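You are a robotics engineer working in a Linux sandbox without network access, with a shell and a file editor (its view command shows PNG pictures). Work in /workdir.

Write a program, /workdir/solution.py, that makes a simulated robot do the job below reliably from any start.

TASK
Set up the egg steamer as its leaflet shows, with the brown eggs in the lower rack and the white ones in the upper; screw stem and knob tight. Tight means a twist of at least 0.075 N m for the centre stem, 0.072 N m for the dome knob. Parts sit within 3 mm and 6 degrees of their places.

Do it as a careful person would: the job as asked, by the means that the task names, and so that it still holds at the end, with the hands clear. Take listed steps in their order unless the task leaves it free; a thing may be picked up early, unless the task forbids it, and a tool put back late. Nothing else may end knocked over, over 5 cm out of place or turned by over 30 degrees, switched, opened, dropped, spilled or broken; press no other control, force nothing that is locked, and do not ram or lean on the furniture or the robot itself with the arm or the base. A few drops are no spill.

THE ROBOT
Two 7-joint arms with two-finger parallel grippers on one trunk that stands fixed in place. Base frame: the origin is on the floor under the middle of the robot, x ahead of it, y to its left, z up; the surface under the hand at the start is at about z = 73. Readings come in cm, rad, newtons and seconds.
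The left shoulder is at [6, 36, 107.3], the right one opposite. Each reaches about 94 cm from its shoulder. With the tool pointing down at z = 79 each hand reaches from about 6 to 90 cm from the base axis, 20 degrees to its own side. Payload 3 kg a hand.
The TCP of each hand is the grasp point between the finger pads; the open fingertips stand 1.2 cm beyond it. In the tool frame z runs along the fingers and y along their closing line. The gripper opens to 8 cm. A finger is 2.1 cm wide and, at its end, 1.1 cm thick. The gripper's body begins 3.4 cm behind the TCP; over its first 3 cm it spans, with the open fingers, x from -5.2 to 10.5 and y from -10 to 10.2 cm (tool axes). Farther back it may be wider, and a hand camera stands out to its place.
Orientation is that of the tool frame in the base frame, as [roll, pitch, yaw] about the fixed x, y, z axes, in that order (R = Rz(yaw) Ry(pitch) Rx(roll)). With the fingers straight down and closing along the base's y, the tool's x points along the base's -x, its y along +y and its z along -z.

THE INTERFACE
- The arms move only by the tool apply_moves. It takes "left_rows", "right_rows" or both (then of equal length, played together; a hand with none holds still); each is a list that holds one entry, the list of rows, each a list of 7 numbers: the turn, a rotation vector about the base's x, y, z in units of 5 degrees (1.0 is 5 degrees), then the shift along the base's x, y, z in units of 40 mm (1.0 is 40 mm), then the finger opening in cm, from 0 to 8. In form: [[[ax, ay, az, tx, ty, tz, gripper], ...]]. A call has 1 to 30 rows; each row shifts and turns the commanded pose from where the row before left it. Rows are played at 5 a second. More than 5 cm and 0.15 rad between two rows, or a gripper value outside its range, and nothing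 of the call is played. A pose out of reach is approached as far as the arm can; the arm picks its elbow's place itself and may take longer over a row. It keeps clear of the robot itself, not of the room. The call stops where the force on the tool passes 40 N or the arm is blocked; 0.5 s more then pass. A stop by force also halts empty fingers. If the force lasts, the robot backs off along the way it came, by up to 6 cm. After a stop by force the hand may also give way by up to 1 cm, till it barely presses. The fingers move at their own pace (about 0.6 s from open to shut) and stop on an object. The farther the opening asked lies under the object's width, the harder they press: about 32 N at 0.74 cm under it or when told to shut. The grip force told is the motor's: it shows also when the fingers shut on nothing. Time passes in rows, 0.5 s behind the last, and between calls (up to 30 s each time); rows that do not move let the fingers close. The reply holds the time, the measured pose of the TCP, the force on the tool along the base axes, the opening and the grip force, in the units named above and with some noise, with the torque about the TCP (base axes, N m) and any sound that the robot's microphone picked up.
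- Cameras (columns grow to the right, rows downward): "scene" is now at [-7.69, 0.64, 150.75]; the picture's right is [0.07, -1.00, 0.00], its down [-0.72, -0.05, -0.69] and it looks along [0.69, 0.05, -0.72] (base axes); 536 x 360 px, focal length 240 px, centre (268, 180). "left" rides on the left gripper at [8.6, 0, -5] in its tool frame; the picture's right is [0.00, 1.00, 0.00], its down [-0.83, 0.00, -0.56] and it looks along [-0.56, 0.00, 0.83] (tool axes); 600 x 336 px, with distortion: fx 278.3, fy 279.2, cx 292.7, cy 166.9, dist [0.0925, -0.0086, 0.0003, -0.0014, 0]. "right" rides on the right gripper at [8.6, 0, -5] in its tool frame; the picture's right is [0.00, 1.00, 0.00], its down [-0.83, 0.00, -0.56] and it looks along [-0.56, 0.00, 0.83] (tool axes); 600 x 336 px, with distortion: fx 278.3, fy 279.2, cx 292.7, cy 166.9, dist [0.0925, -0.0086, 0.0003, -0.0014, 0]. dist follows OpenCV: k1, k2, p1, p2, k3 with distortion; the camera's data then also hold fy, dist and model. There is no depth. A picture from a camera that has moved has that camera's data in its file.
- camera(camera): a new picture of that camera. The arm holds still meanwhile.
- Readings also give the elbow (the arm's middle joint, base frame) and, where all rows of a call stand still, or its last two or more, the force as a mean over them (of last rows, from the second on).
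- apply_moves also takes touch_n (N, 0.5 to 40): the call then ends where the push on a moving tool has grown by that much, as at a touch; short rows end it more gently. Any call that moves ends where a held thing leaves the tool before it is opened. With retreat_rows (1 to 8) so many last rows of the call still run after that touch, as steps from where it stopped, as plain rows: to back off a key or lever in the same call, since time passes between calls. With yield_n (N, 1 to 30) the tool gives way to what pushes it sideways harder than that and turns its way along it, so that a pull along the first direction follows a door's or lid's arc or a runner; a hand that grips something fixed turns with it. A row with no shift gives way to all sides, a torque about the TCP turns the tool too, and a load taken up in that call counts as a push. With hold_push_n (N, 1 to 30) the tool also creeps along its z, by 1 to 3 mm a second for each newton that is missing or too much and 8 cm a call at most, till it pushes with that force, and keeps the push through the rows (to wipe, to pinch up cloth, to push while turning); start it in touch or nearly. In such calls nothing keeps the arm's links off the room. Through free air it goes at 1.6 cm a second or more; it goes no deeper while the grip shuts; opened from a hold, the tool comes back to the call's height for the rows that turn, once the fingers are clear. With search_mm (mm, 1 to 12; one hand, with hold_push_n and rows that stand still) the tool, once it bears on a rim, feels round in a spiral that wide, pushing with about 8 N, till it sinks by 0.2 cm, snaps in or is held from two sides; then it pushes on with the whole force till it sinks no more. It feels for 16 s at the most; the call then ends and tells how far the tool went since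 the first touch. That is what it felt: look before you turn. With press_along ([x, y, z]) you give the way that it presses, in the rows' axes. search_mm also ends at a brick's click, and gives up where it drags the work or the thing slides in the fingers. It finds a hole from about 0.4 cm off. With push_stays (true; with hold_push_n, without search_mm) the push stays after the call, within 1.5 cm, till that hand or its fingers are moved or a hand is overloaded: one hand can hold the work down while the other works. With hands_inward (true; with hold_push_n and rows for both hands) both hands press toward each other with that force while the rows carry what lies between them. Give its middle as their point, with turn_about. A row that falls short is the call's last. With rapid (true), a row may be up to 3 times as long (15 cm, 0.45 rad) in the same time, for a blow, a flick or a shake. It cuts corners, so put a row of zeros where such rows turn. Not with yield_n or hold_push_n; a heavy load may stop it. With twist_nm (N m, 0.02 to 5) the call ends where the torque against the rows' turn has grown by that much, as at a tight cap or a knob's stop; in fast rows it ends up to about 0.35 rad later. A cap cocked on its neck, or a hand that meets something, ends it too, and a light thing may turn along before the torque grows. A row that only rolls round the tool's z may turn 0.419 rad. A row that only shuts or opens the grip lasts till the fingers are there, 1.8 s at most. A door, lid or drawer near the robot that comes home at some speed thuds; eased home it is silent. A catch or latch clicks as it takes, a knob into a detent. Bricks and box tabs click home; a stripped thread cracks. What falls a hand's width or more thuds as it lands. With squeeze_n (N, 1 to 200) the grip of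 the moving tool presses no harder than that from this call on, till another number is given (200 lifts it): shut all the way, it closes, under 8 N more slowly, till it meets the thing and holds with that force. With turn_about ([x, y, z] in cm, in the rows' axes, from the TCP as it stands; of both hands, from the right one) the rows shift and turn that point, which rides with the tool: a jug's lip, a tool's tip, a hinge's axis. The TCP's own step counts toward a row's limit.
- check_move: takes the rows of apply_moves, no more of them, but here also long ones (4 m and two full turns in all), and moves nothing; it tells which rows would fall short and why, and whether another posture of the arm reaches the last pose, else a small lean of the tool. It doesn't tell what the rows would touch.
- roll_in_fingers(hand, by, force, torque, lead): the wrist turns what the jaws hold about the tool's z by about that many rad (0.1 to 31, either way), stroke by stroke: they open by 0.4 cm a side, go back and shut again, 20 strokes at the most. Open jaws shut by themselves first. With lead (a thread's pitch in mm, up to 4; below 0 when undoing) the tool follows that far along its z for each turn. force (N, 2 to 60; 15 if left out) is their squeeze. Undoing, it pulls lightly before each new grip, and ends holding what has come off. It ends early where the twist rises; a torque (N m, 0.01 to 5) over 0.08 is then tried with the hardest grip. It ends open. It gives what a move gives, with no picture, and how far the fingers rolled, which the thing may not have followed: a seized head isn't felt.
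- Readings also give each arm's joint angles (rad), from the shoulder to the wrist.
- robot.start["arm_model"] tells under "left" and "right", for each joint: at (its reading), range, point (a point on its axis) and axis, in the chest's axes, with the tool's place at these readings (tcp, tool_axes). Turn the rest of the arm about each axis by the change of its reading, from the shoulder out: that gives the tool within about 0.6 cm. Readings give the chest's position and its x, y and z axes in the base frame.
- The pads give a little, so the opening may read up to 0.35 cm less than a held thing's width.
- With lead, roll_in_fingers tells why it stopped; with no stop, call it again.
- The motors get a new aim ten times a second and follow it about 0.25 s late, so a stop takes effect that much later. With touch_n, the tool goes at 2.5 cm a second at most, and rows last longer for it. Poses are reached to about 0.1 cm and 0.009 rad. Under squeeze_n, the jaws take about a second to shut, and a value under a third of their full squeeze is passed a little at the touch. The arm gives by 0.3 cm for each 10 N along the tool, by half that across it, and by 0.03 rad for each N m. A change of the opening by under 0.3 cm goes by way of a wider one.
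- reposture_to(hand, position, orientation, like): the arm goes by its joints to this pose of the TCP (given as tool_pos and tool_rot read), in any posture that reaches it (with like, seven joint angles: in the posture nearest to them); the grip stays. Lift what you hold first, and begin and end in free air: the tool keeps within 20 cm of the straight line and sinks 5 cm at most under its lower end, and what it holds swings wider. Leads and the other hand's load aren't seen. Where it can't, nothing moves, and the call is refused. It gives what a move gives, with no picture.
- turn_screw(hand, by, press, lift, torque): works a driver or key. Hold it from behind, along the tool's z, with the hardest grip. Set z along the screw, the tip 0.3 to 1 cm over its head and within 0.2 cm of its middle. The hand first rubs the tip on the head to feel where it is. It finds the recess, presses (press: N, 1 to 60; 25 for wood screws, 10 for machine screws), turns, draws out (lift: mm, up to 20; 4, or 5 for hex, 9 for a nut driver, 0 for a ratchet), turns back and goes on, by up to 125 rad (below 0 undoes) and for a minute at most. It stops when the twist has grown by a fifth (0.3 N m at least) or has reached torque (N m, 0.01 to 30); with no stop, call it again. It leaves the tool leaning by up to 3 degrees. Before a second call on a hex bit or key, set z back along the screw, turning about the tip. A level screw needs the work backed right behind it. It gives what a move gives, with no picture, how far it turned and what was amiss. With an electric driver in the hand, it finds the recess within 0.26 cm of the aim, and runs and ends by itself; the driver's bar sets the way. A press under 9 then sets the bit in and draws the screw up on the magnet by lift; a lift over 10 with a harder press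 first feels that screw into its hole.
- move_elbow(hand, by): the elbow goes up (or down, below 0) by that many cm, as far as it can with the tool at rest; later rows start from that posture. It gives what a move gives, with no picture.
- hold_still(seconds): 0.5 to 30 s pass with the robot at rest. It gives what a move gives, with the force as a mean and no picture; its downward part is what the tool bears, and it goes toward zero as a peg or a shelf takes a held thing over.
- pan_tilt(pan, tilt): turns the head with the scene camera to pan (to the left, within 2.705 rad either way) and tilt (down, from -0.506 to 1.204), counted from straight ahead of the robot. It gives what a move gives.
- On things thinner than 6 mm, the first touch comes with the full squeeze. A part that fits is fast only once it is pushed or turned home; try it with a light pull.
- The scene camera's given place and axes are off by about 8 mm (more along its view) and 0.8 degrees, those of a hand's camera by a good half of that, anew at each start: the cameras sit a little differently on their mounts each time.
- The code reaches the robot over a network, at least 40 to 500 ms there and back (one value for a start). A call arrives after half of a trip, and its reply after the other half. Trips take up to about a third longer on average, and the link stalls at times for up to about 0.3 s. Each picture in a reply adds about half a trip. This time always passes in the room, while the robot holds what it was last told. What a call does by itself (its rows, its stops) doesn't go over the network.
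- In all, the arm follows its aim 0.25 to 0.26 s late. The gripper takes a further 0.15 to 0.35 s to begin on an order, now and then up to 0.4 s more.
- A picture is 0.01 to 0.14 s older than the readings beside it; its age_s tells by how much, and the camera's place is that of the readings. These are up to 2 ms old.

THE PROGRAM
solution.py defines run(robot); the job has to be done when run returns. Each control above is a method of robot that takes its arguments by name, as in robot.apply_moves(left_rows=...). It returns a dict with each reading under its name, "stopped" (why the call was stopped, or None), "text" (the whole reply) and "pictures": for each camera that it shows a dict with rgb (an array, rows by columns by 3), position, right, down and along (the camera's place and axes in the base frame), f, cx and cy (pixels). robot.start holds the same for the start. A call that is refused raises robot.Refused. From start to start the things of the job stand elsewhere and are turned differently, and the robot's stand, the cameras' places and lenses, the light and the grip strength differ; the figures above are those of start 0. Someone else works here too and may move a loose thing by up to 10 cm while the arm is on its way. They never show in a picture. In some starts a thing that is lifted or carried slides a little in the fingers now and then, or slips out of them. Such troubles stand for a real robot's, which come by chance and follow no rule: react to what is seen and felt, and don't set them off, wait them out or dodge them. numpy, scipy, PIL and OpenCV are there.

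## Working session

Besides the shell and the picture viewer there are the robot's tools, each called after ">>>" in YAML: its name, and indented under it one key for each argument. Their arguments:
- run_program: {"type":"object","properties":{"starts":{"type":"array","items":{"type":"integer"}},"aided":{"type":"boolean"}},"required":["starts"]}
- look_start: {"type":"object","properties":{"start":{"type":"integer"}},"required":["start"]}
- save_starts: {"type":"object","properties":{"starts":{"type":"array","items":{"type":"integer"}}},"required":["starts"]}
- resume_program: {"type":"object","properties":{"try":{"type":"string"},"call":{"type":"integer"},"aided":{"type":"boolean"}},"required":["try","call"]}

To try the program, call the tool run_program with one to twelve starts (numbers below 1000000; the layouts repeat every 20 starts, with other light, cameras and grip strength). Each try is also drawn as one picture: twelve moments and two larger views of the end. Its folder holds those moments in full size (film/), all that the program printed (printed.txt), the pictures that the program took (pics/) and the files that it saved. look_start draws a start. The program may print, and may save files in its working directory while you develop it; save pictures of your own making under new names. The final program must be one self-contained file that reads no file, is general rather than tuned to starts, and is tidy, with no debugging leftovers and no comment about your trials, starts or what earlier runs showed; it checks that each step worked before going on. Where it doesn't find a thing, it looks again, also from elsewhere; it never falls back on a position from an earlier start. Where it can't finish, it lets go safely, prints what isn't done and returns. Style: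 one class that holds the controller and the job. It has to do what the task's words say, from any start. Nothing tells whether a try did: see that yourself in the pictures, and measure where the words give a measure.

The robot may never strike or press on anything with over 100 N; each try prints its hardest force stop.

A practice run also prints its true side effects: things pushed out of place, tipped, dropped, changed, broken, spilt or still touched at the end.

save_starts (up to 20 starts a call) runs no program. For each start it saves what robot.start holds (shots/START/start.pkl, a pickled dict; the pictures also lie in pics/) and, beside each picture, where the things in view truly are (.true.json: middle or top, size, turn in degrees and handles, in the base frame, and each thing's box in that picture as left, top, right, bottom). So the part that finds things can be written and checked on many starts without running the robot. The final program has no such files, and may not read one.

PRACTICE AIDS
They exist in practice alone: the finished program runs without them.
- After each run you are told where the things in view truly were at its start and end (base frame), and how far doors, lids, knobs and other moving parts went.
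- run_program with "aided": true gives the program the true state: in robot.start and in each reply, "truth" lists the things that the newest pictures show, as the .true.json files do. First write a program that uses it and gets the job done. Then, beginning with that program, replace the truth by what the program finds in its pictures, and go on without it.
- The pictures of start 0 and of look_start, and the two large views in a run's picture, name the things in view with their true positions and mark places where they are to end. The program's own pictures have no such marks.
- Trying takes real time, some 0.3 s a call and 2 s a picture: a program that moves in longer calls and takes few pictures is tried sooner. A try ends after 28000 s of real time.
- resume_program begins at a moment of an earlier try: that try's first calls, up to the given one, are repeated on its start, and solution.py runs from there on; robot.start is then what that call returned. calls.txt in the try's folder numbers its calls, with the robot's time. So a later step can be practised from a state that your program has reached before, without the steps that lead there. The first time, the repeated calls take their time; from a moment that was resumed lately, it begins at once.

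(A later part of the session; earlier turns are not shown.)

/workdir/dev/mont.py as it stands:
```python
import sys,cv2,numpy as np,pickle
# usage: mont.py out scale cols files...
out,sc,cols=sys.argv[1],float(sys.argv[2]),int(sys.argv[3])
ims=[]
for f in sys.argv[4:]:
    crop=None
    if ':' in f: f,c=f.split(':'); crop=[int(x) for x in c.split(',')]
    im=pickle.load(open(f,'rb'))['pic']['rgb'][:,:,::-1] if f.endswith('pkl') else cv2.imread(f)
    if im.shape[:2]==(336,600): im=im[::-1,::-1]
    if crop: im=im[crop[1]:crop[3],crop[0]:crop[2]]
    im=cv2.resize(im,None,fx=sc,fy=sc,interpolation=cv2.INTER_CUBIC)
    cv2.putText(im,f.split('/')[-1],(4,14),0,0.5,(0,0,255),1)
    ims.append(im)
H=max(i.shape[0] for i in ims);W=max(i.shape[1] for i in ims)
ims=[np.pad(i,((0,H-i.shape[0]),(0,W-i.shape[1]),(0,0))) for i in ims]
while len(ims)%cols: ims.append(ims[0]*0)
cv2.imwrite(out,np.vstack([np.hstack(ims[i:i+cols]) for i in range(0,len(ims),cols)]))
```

>>> run_program:
  starts: [0]
  aided: true

```text
start 0: the program ran to its end; ended at 195 s after 89 calls; force stops 0; side effects: none; picture: runs/011_start0/film.png
truly, at the start (base frame, cm): steamer base middle [69.0, 4.5, 77.0], turned -90.0 degrees; egg rack middle [72.4, -28.3, 77.4], turned -90.0 degrees; brown egg middle [53.5, -8.9, 77.4], turned -90.0 degrees; brown egg middle [60.5, -8.9, 77.4], turned -90.0 degrees; brown egg middle [67.5, -8.9, 77.4], turned -90.0 degrees; brown egg middle [74.5, -8.9, 77.4], turned -90.0 degrees; egg rack middle [55.6, -28.3, 77.4], turned -90.0 degrees; white egg middle [53.5, -15.7, 77.4], turned -90.0 degrees; white egg middle [60.5, -15.7, 77.4], turned -90.0 degrees; white egg middle [67.5, -15.7, 77.4], turned -90.0 degrees; white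 egg middle [74.5, -15.7, 77.4], turned -90.0 degrees; riser ring middle [72.6, 36.0, 77.7], turned -90.0 degrees; steamer dome middle [55.4, 36.0, 78.3], turned -90.0 degrees; centre stem middle [70.0, 19.5, 82.5], turned -90.0 degrees; dome knob middle [59.0, 19.5, 75.2], turned -90.0 degrees; pulp egg holder middle [64.0, -12.3, 75.1], turned -90.0 degrees
truly, at the end (base frame, cm): steamer base middle [69.0, 4.5, 77.0], turned -90.0 degrees; egg rack middle [72.4, -28.3, 77.4], turned -90.0 degrees; brown egg middle [53.5, -8.9, 77.4], turned -90.0 degrees; brown egg middle [60.5, -8.9, 77.4], turned -90.0 degrees; brown egg middle [67.5, -8.9, 77.4], turned -90.0 degrees; brown egg middle [74.5, -8.9, 77.4], turned -90.0 degrees; egg rack middle [55.6, -28.3, 77.4], turned -90.0 degrees; white egg middle [53.5, -15.7, 77.4], turned -90.0 degrees; white egg middle [60.5, -15.7, 77.4], turned -90.0 degrees; white egg middle [67.5, -15.7, 77.4], turned -90.0 degrees; white egg middle [74.5, -15.7, 77.4], turned -90.0 degrees; riser ring middle [72.7, 36.6, 77.7], turned -96.0 degrees; steamer dome middle [55.4, 36.0, 78.3], turned -90.0 degrees; centre stem middle [70.0, 19.5, 82.5], turned -90.0 degrees; dome knob middle [59.0, 19.5, 75.2], turned -90.0 degrees; blue tea towel middle [89.9, 60.9, 75.3]
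 l t 33.1 p [77.58, 41.08, 80.87] dr [-0.1  0.1  0.2] F [0.5, 0.7, 0.9] M [-0.09, 0.09, 0.11] w 0.75 31.6 q   
0 -0.5 0
    T riser ring [72.7, 36.2, 81.6] yaw -91.0 tilt 3 [77.5, 85.6]
[0.05, -0.03, -1.26] [0.04, -0.05, 0.01] 0.75
    T riser ring [72.5, 36.2, 81.4] yaw -91.0 tilt 3 [77.2, 85.5]
 l t 60.6 p [77.59, 41.15, 78.98] dr [-0.1  0.1  0.1] F [0.1, 0.1, 1.4] M [-0.14, 0.15, 0.05] w 0.75 31.7 q   
0 -2.4 0
    T riser ring [72.7, 36.4, 81.3] yaw -91.0 tilt 4 [76.9, 85.6]
[0.01, -0.04, -1.17] [0.1, -0.02, -0.03] 0.75
    T riser ring [72.7, 36.4, 81.2] yaw -91.0 tilt 5 [76.8, 85.7]
 l t 89.6 p [77.63, 41.31, 81.0] dr [ 0.4  0.5 -0.1] F [-0.4, -0.2, 4.1] M [0.1, 0.23, 0.03] w 0.73 31.6 q   
45 -0.5 0
    T riser ring [72.7, 36.3, 81.5] yaw -91.0 tilt 1 [77.6, 85.3]
[-0.04, -0.07, -1.17] [0.06, -0.06, -0.03] 0.72
    T riser ring [72.9, 36.1, 81.5] yaw -91.0 tilt 2 [77.6, 85.4]
 l t 117.5 p [77.48, 41.54, 80.54] dr [-0.2  0.  -0. ] F [1.2, 0.3, 0.7] M [0.04, 0.06, -0.01] w 0.76 32.0 q   
38 -1.3 0.6
    T riser ring [73.0, 36.6, 80.7] yaw -94.0 tilt 9 [75.5, 85.8]
[-0.03, 0.0, -1.24] [0.09, -0.03, -0.01] 0.72
    T riser ring [73.0, 36.6, 80.7] yaw -93.0 tilt 10 [75.4, 86.0]
 l t 145.2 p [77.36, 41.56, 80.98] dr [0.1 0.  0.2] F [0.0, -1.4, 0.4] M [0.0, 0.06, 0.06] w 0.72 32.1 q   
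38 -0.8 0.6
    T riser ring [72.7, 36.5, 81.5] yaw -95.0 tilt 2 [77.6, 85.4]
[0.02, -0.02, -1.23] [0.08, -0.08, 0.01] 0.68
    T riser ring [72.5, 36.6, 81.4] yaw -95.0 tilt 2 [77.5, 85.4]
 l t 172.7 p [77.5, 41.72, 80.73] dr [0.4 0.2 0.1] F [-0.7, -0.8, 3.2] M [0.07, 0.08, 0.0] w 0.75 32.3 q   
41 -0.9 0.3
    T riser ring [72.9, 36.7, 81.5] yaw -96.0 tilt 2 [77.6, 85.4]
[0.05, 0.01, -1.24] [0.06, -0.08, 0.0] 0.74
    T riser ring [72.7, 36.7, 81.4] yaw -96.0 tilt 3 [77.4, 85.4]
```

```bash
cd /workdir; R=$(ls -d runs/* | tail -1); head -12 $R/printed.txt | cut -c1-170; python3 dev/mont.py dev/v.png 2.2 2 $R/{fa,fb,fc,fd}.pkl:140,30,460,260
```

```text
 l t 33.1 p [77.58, 41.08, 80.87] dr [-0.1  0.1  0.2] F [0.5, 0.7, 0.9] M [-0.09, 0.09, 0.11] w 0.75 31.6 q   
0 -0.5 0
    T riser ring [72.7, 36.2, 81.6] yaw -91.0 tilt 3 [77.5, 85.6]
[0.05, -0.03, -1.26] [0.04, -0.05, 0.01] 0.75
    T riser ring [72.5, 36.2, 81.4] yaw -91.0 tilt 3 [77.2, 85.5]
 l t 60.6 p [77.59, 41.15, 78.98] dr [-0.1  0.1  0.1] F [0.1, 0.1, 1.4] M [-0.14, 0.15, 0.05] w 0.75 31.7 q   
0 -2.4 0
    T riser ring [72.7, 36.4, 81.3] yaw -91.0 tilt 4 [76.9, 85.6]
[0.01, -0.04, -1.17] [0.1, -0.02, -0.03] 0.75
    T riser ring [72.7, 36.4, 81.2] yaw -91.0 tilt 5 [76.8, 85.7]
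 l t 89.6 p [77.63, 41.31, 81.0] dr [ 0.4  0.5 -0.1] F [-0.4, -0.2, 4.1] M [0.1, 0.23, 0.03] w 0.73 31.6 q   
45 -0.5 0
```

View /workdir/dev/v.png

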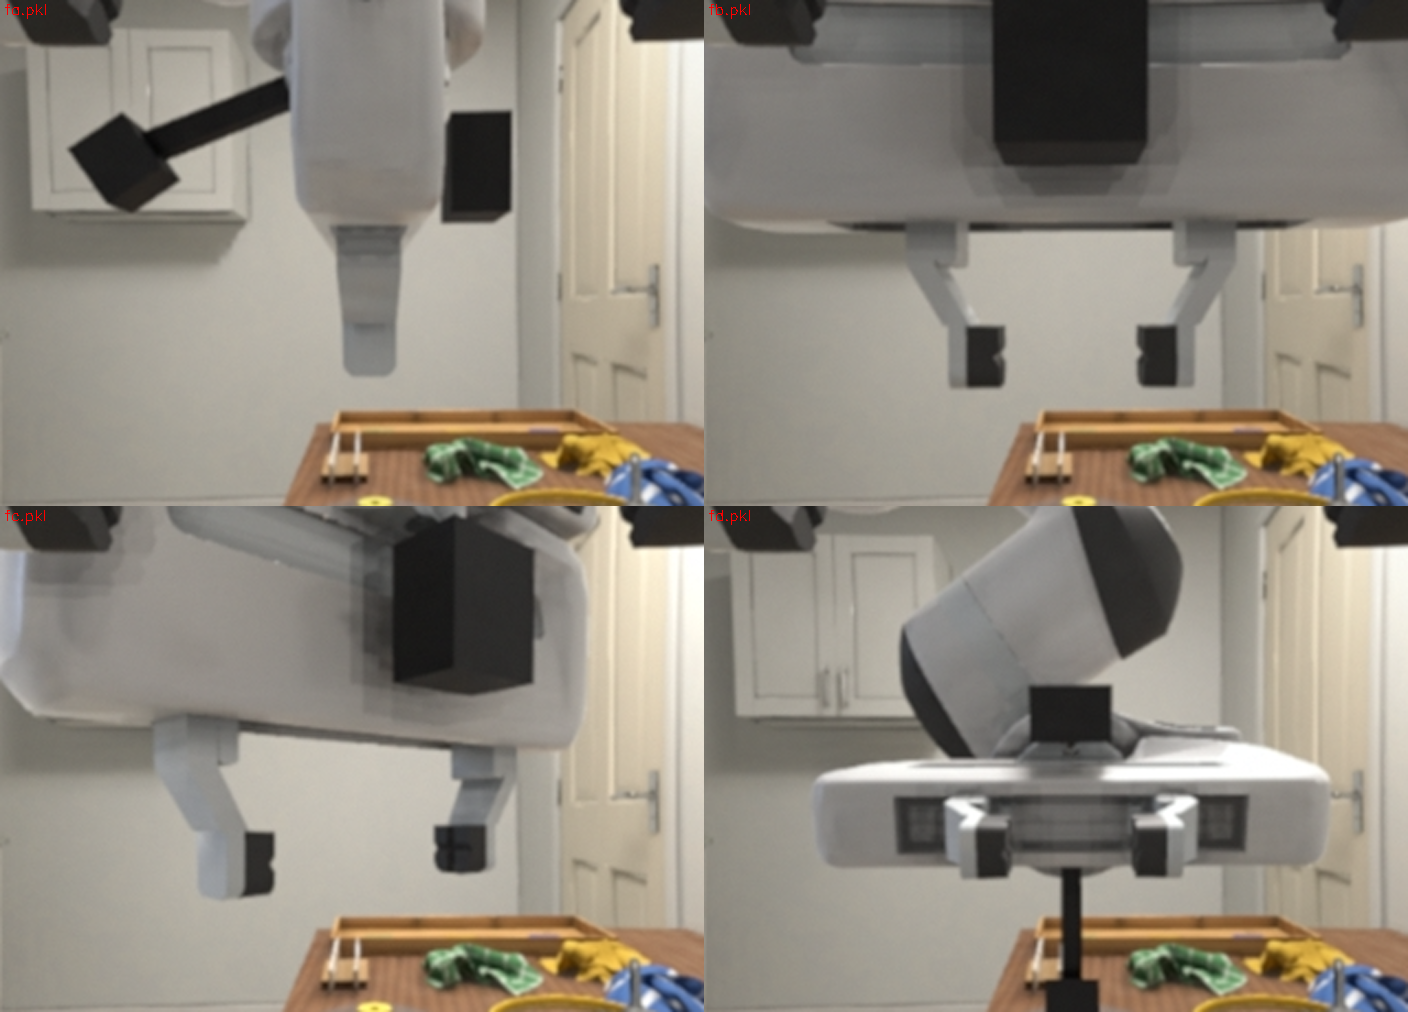

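```bash
cd /workdir; ls; ls dev runs; cat dev/lib.py; cat dev/mk.sh; cat dev/geo.py
```

```text
dev
pics
runs
shots
solution.py
start0
dev:
c2.py
cal0.pkl
calib_sift.py
e1.py
e2.py
e3.py
e4.py
e5.py
e6.py
e7.py
e8.py
geo.py
layouts.py
lib.py
mk.sh
mont.py
prof.py
scenes0.png
scenes1.png
v.png
v2.png
v3.png

runs:
002_start15
003_start0
004_start0
005_start0
006_start0
007_start0
008_start0
009_start0
010_start0
011_start0
import numpy as np, cv2, pickle
from scipy.spatial.transform import Rotation as Rot
DOWN = np.array([[-1.,0,0],[0,1,0],[0,0,-1]])
def Rz(d): return Rot.from_euler('z',d,degrees=True).as_matrix()
def Ry(d): return Rot.from_euler('y',d,degrees=True).as_matrix()
def Rx(d): return Rot.from_euler('x',d,degrees=True).as_matrix()
class B:
    def __init__(s, robot):
        s.r=robot; s.last=robot.start
        s.p={h:np.array(robot.start[h+'_tool_pos'],float) for h in('left','right')}
        s.R={h:Rot.from_euler('xyz',robot.start[h+'_tool_rot']).as_matrix() for h in('left','right')}
        s.g={h:min(8.,max(0,robot.start[h+'_width'])) for h in ('left','right')}
        s.n=0; s.q=True
    def meas(s,h):
        return np.array(s.last[h+'_tool_pos'],float),Rot.from_euler('xyz',s.last[h+'_tool_rot']).as_matrix()
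    def go(s,h,p=None,R=None,g=None,step=3.0,astep=0.12,still=0,show=True,**kw):
        p=s.p[h] if p is None else np.array(p,float); R=s.R[h] if R is None else R
        g=s.g[h] if g is None else g
        d=p-s.p[h]; rv=Rot.from_matrix(R@s.R[h].T).as_rotvec()
        n=int(max(1,np.ceil(np.linalg.norm(d)/step),np.ceil(np.linalg.norm(rv)/astep)))
        rows=[list(np.degrees(rv)/5/n)+list(d/4/n)+[g] for _ in range(n)]+[[0]*6+[g]]*still
        s.g[h]=g
        for i in range(0,len(rows),30):
            s.last=s.r.apply_moves(**{h+'_rows':[[[float(x) for x in r] for r in rows[i:i+30]]]},**kw)
            if s.last['stopped']: break
        if s.last['stopped'] or (not kw and np.linalg.norm(s.meas(h)[0]-p)>0.8): s.p[h],s.R[h]=s.meas(h)
        else: s.p[h],s.R[h]=p,R
        if show: s.show(h)
        return s.last
    def show(s,h,tag=''):
        l=s.last
        ex=[x for x in l['text'].split('\n') if not x.startswith(('left_','right_','chest','head','clock')) and 'joints allow' not in x and not (l['stopped'] and l['stopped'] in x)]
        print(tag,h[0],'t',l['clock'],'p',l[h+'_tool_pos'],'dr',np.degrees(Rot.from_matrix(s.meas(h)[1]@s.R[h].T).as_rotvec()).round(1),'F',l[h+'_force'],'M',l[h+'_moment'],'w',l[h+'_width'],l[h+'_finger_force'],'q',np.round(l[h+'_joint angles'],1) if s.q else '',(l['stopped'] or '')[:110],ex or '')
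    def pic(s,c,name=None):
        r=s.r.camera(camera=c)
        pic=r['pictures'][c]
        s.n+=1
        name=name or f'p{s.n}'
        pickle.dump(dict(pic=pic,reply={k:v for k,v in r.items() if k!='pictures'},last={k:v for k,v in s.last.items() if k!='pictures'}),open(f'{name}.pkl','wb'))
        return pic
    def campose(s,target,dist,R):
        along=R@np.array([-0.5626,0,0.8268])
        cam=np.array(target,float)-dist*along
        return cam-R@np.array([8.6,0,-5])
    def exact(s,h,p,R=None,g=None,tol=0.04,**kw):
        """go there and trim out the residual error"""
        R=s.R[h] if R is None else R; p=np.array(p,float)
        s.go(h,p,R,g,still=1,show=False,**kw)
        for i in range(3):
            m,Rm=s.meas(h); e=p-m; er=Rot.from_matrix(R@Rm.T)
            if np.linalg.norm(e)<tol and er.magnitude()<0.003: break
            s.go(h,s.p[h]+e,er.as_matrix()@s.R[h],still=1,show=False)
        s.show(h,f'exact{i}')
    def call(s,h,name,**kw):
        s.last=getattr(s.r,name)(**kw); s.p[h],s.R[h]=s.meas(h); s.show(h,name); return s.last
    def truth(s,*names):
        r=s.r.camera(camera='scene')
        for t in r.get('truth',[]):
            if any(n in t['name'] for n in names): print('    T',t['name'],t['centre'],'yaw',t['yaw'],'tilt',t['tilt'],t['foot_top_z'])
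    def view(s,h,name,T,d,yaw,tilt):
        R=Rz(yaw)@Ry(-tilt)@DOWN
        s.go(h,s.campose(T,d,R),R,still=2)
        return s.pic(h,name)
#!/bin/bash
cat /workdir/dev/lib.py $1 > /workdir/solution.py
import numpy as np, cv2
def K(p): return np.array([[p['f'],0,p['cx']],[0,p.get('fy',p['f']),p['cy']],[0,0,1.]])
def D(p): return np.array(p.get('dist',np.zeros(5)),float)
def RC(p): return np.array([p['right'],p['down'],p['along']],float)
def ray(p,uv):
    n=cv2.undistortPoints(np.array(uv,float).reshape(-1,1,2),K(p),D(p)).reshape(-1,2)
    d=np.c_[n,np.ones(len(n))]@RC(p)
    return d/np.linalg.norm(d,axis=1,keepdims=True)
def proj(p,X):
    c=(np.array(X,float).reshape(-1,3)-p['position'])@RC(p).T
    return cv2.projectPoints(c,np.zeros(3),np.zeros(3),K(p),D(p))[0].reshape(-1,2)
def onz(p,uv,z):
    d=ray(p,uv); t=(z-p['position'][2])/d[:,2]
    return np.array(p['position'])+d*t[:,None]
def tri(obs):
    A=np.zeros((3,3));b=np.zeros(3)
    for p,uv in obs:
        d=ray(p,uv)[0];M=np.eye(3)-np.outer(d,d);A+=M;b+=M@np.array(p['position'])
    return np.linalg.solve(A,b)
```

```bash
cd /workdir; for f in dev/e4.py dev/e5.py dev/e6.py dev/e7.py dev/e8.py; do echo "=== $f"; cat $f; done; cat dev/mont.py
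```

```text
=== dev/e4.py
def TR(yaw,tilt): return Rz(yaw)@Ry(-tilt)@DOWN
def run(robot):
    b=B(robot)
    h='left'
    b.go('right',[55,-28,102])
    b.exact(h,[70,19.5,93],DOWN,g=4)
    b.exact(h,[70,19.5,87.6],step=1.5)
    b.go(h,g=0,still=3,squeeze_n=25)
    b.go(h,b.p[h]+[0,0,7],step=1)
    b.exact(h,[69,4.5,94.2],step=2)
    b.truth('stem','base')
    b.go(h,b.p[h]+[0,0,-4],step=0.25,touch_n=4)
    b.truth('stem','base')
    for i in range(3):
        r=b.call(h,'roll_in_fingers',hand=h,by=25,force=15,torque=0.1,lead=1.0)
        b.truth('stem','base')
    b.go(h,g=4,squeeze_n=200)
    b.go(h,b.p[h]+[0,0,8])
    b.go(h,[60,30,100],DOWN)
=== dev/e5.py
def run(robot):
    b=B(robot); b.q=False
    h='right'
    p=np.array([60,-24,95.])
    b.go(h,p,DOWN)
    for i in range(3): 
        b.last=robot.hold_still(seconds=0.5); b.show(h,'still')
    for d in ([.05,0,0],[.05,0,0],[.05,0,0],[-.05,0,0],[-.05,0,0],[-.05,0,0],[0,.1,0],[0,-.1,0],[0,0,0],[0,0,0]):
        b.go(h,b.p[h]+d,show=False); print(d,(b.p[h]-p).round(2),(b.meas(h)[0]-p).round(2))
    h='left'
    b.go(h,g=0,still=4,squeeze_n=60)
    R0=b.meas(h)[1]
    for i in range(26):
        b.go(h,R=Rz(-4 if i<12 else -10)@b.R[h],still=5,show=False)
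        l=b.last
        print(i,np.degrees(Rot.from_matrix(b.meas(h)[1]@R0.T).as_rotvec()).round(1),l['left_moment'],l['left_finger_force'],[x for x in l['text'].split('\n') if not x.startswith(('left_','right_','chest','head','clock')) and 'joints allow' not in x], [t['yaw'] for t in robot.camera(camera='scene')['truth'] if 'stem' in t['name'] and 'hold' not in t['name'] or 'base' in t['name']] if i%2==0 else '')
    print(b.last['text'])
    print(robot.hold_still(seconds=2)['text'])
=== dev/e6.py
def TR(yaw,tilt): return Rz(yaw)@Ry(-tilt)@DOWN
def run(robot):
    b=B(robot)
    h='right'
    R=TR(45,50); z=R[:,2]
    hub=np.array([55.6,-28.3,79.9])
    b.go(h,hub-6*z+[0,0,6],R,g=5)
    b.exact(h,hub-4*z,R)
    b.pic(h,'pre')
    b.exact(h,hub-0.3*z,step=1)
    b.go(h,g=0,still=3,squeeze_n=25)
    b.truth('rack')
    b.go(h,b.p[h]+[0,0,3],step=1)
    b.go(h,b.p[h]+[0,0,19],step=2)
    b.truth('rack')
    over=np.array([69,4.5,101.9])-0.3*z
    b.exact(h,over,step=2)
    b.view('left','l0',[69,4.5,90],32,-60,30)
    b.pic(h,'held'); b.truth('rack','stem')
    b.go(h,b.p[h]+[0,0,-7],step=0.5,touch_n=4)
    b.truth('rack','stem','base')
    b.go(h,b.p[h]+[0,0,-11],step=0.5,touch_n=4)
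    b.pic('left','l1'); b.truth('rack','stem','base')
    b.go(h,g=4.5,still=2,squeeze_n=200)
    b.go(h,b.p[h]-5*z,step=1)
    b.truth('rack','stem','base')
    b.go(h,b.p[h]+[-4,-6,8])
    b.go(h,[58,-20,98],DOWN)
=== dev/e7.py
def TR(yaw,tilt): return Rz(yaw)@Ry(-tilt)@DOWN
def near(b,p,name='egg'):
    r=b.r.camera(camera='scene')
    for t in r.get('truth',[]):
        if name in t['name'] and np.linalg.norm(np.array(t['centre'])-p)<3 or ('white' in t['name'] and t['centre'][2]<79 and t['centre'][1]!=-15.7): print('    T',t['name'],t['centre'],'yaw',t['yaw'],'tilt',t['tilt'],t['foot_top_z'])
def egg(b,h,src,yaw0,az,yaw1,z0,tag):
    R=TR(yaw0,22); z=R[:,2]
    e=np.array([src[0],src[1],77.4])
    b.go(h,e+[0,0,12],R,g=5.4,show=False)
    b.go(h,e-0.3*z+[0,0,4],show=False)
    b.go(h,e-0.3*z,step=1,show=False)
    b.go(h,g=0,still=3,squeeze_n=10,show=False)
    b.go(h,b.p[h]+[0,0,2],step=1,show=False)
    b.go(h,b.p[h]+[0,0,z0+7-79.4],step=2,show=False)
    R=TR(yaw1,22); z=R[:,2]
    a=np.radians(az); d=np.array([np.cos(a),np.sin(a),0])
    t=np.array([69,4.5,z0])+4.28*d
    if abs(az)<90 and h=='left': b.go(h,[60,14,z0+7],TR(-60,22),show=False)
    b.go(h,t-0.3*z+[0,0,7]+3*d,R,show=False)
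    b.go(h,t-0.3*z+[0,0,5],R,show=False)
    b.exact(h,t-0.3*z+[0,0,1.0],R,step=1.5)
    b.pic(h,tag)
    b.go(h,b.p[h]+[0,0,-2],step=0.15,touch_n=2)
    near(b,t)
    b.go(h,g=5.0,still=2,show=False)
    b.go(h,b.p[h]-5*z+[0,0,2],step=1.5,show=False)
    near(b,t)
    b.go(h,b.p[h]+[0,0,5]+4*d,show=False)
    b.go(h,[58,26 if h=='left' else -24,98],TR(-30 if h=='left' else 30,0),show=False)
def run(robot):
    b=B(robot)
    b.go('left',[56,20,100],DOWN,show=False)
    b.go('right',[60,-32,100],DOWN,show=False)
    egg(b,'left',(53.5,-8.9),0,45,-115,81.2,'e1')
    egg(b,'right',(74.5,-8.9),90,-45,115,81.2,'e2')
    b.go('right',[60,-32,100],DOWN,show=False)
    egg(b,'left',(60.5,-8.9),0,135,-45,81.2,'e3')
    egg(b,'right',(67.5,-8.9),90,-135,45,81.2,'e4')
    b.go('right',[60,-32,100],DOWN,show=False)
    h='left'
    R=TR(-45,47); z=R[:,2]; y=R[:,1]
    g=np.array([72.6,36,81.5])+7.3*y
    b.go(h,g-3*z+[0,0,8],R,g=3)
    b.exact(h,g+[0,0,3],R); b.pic(h,'ring_pre')
    b.exact(h,g,R,step=1)
    b.go(h,g=0,still=3,squeeze_n=25); b.truth('ring')
    b.go(h,b.p[h]+[0,0,2],step=0.5); b.truth('ring')
    b.go(h,b.p[h]+[0,0,20],step=2); b.truth('ring')
    g=np.array([69,4.5,103.5])+7.3*y
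    b.go(h,g,step=2)
    b.exact(h,g-[0,0,10],step=1); b.truth('ring'); b.pic(h,'ring_held')
    b.view('right','ring_side',[69,4.5,84],30,60,20)
    b.go(h,b.p[h]+[0,0,-8],step=0.3,touch_n=3); b.truth('ring','base'); b.pic('right','ring_down')
    b.go(h,g=2.5,still=2); b.truth('ring','base')
    b.go(h,b.p[h]+[0,0,3]-1*z,step=1)
    b.go(h,b.p[h]-6*z+[0,0,6]); b.truth('ring','base')
    b.go(h,[58,26,100],DOWN)
=== dev/e8.py
def TR(yaw,tilt): return Rz(yaw)@Ry(-tilt)@DOWN
def run(robot):
    b=B(robot); b.q=False
    h='left'
    b.go('left',[55,8,98],DOWN,g=4,show=False)
    R=TR(90,56)
    b.go('right',b.campose([55,8,100],24,R),R,still=2,show=False); b.pic('right','fa')
    b.go('left',[55,2,98],TR(-90,0),still=2,show=False); b.pic('right','fb')
    b.go('left',[55,4,98],TR(-50,0),g=8,still=2,show=False); b.pic('right','fc')
    b.go('left',[55,4,98],TR(-90,80),g=4,still=2,show=False); b.pic('right','fd')
    b.go('right',[55,-28,102],DOWN,show=False)
    b.go('left',[60,25,100],DOWN,show=False)
    for th,dz,off in [(0,-0.5,0),(0,-2.4,0),(45,-0.5,0),(38,-1.3,0.6),(38,-0.8,0.6),(41,-0.9,0.3)]:
        t=[t for t in robot.camera(camera='scene')['truth'] if 'ring' in t['name']][0]
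        c=np.array(t['centre'][:2]+[81.3])
        R=TR(-45,th); z=R[:,2]; y=R[:,1]
        g=c+7.2*y+[0,0,dz]-off*z
        b.go(h,g+[0,0,6],R,g=2.4,show=False)
        b.go(h,g,R,step=1,show=False,still=1)
        b.go(h,g=0,still=3,squeeze_n=200)
        b.go(h,b.p[h]+[0,0,4],step=0.5,show=False); print(th,dz,off); b.truth('ring')
        b.go(h,b.p[h]+[0,3,3],show=False); b.go(h,b.p[h]-[0,3,3],show=False)
        r=robot.hold_still(seconds=10); print(r['left_mean force'],r['left_moment'],r['left_width']); b.truth('ring')
        b.go(h,g,step=0.5,show=False)
        b.go(h,g=2.4,still=3,show=False); b.go(h,g+[0,0,6],show=False)
import sys,cv2,numpy as np,pickle
# usage: mont.py out scale cols files...
out,sc,cols=sys.argv[1],float(sys.argv[2]),int(sys.argv[3])
ims=[]
for f in sys.argv[4:]:
    crop=None
    if ':' in f: f,c=f.split(':'); crop=[int(x) for x in c.split(',')]
    im=pickle.load(open(f,'rb'))['pic']['rgb'][:,:,::-1] if f.endswith('pkl') else cv2.imread(f)
    if im.shape[:2]==(336,600): im=im[::-1,::-1]
    if crop: im=im[crop[1]:crop[3],crop[0]:crop[2]]
    im=cv2.resize(im,None,fx=sc,fy=sc,interpolation=cv2.INTER_CUBIC)
    cv2.putText(im,f.split('/')[-1],(4,14),0,0.5,(0,0,255),1)
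    ims.append(im)
H=max(i.shape[0] for i in ims);W=max(i.shape[1] for i in ims)
ims=[np.pad(i,((0,H-i.shape[0]),(0,W-i.shape[1]),(0,0))) for i in ims]
while len(ims)%cols: ims.append(ims[0]*0)
cv2.imwrite(out,np.vstack([np.hstack(ims[i:i+cols]) for i in range(0,len(ims),cols)]))
```

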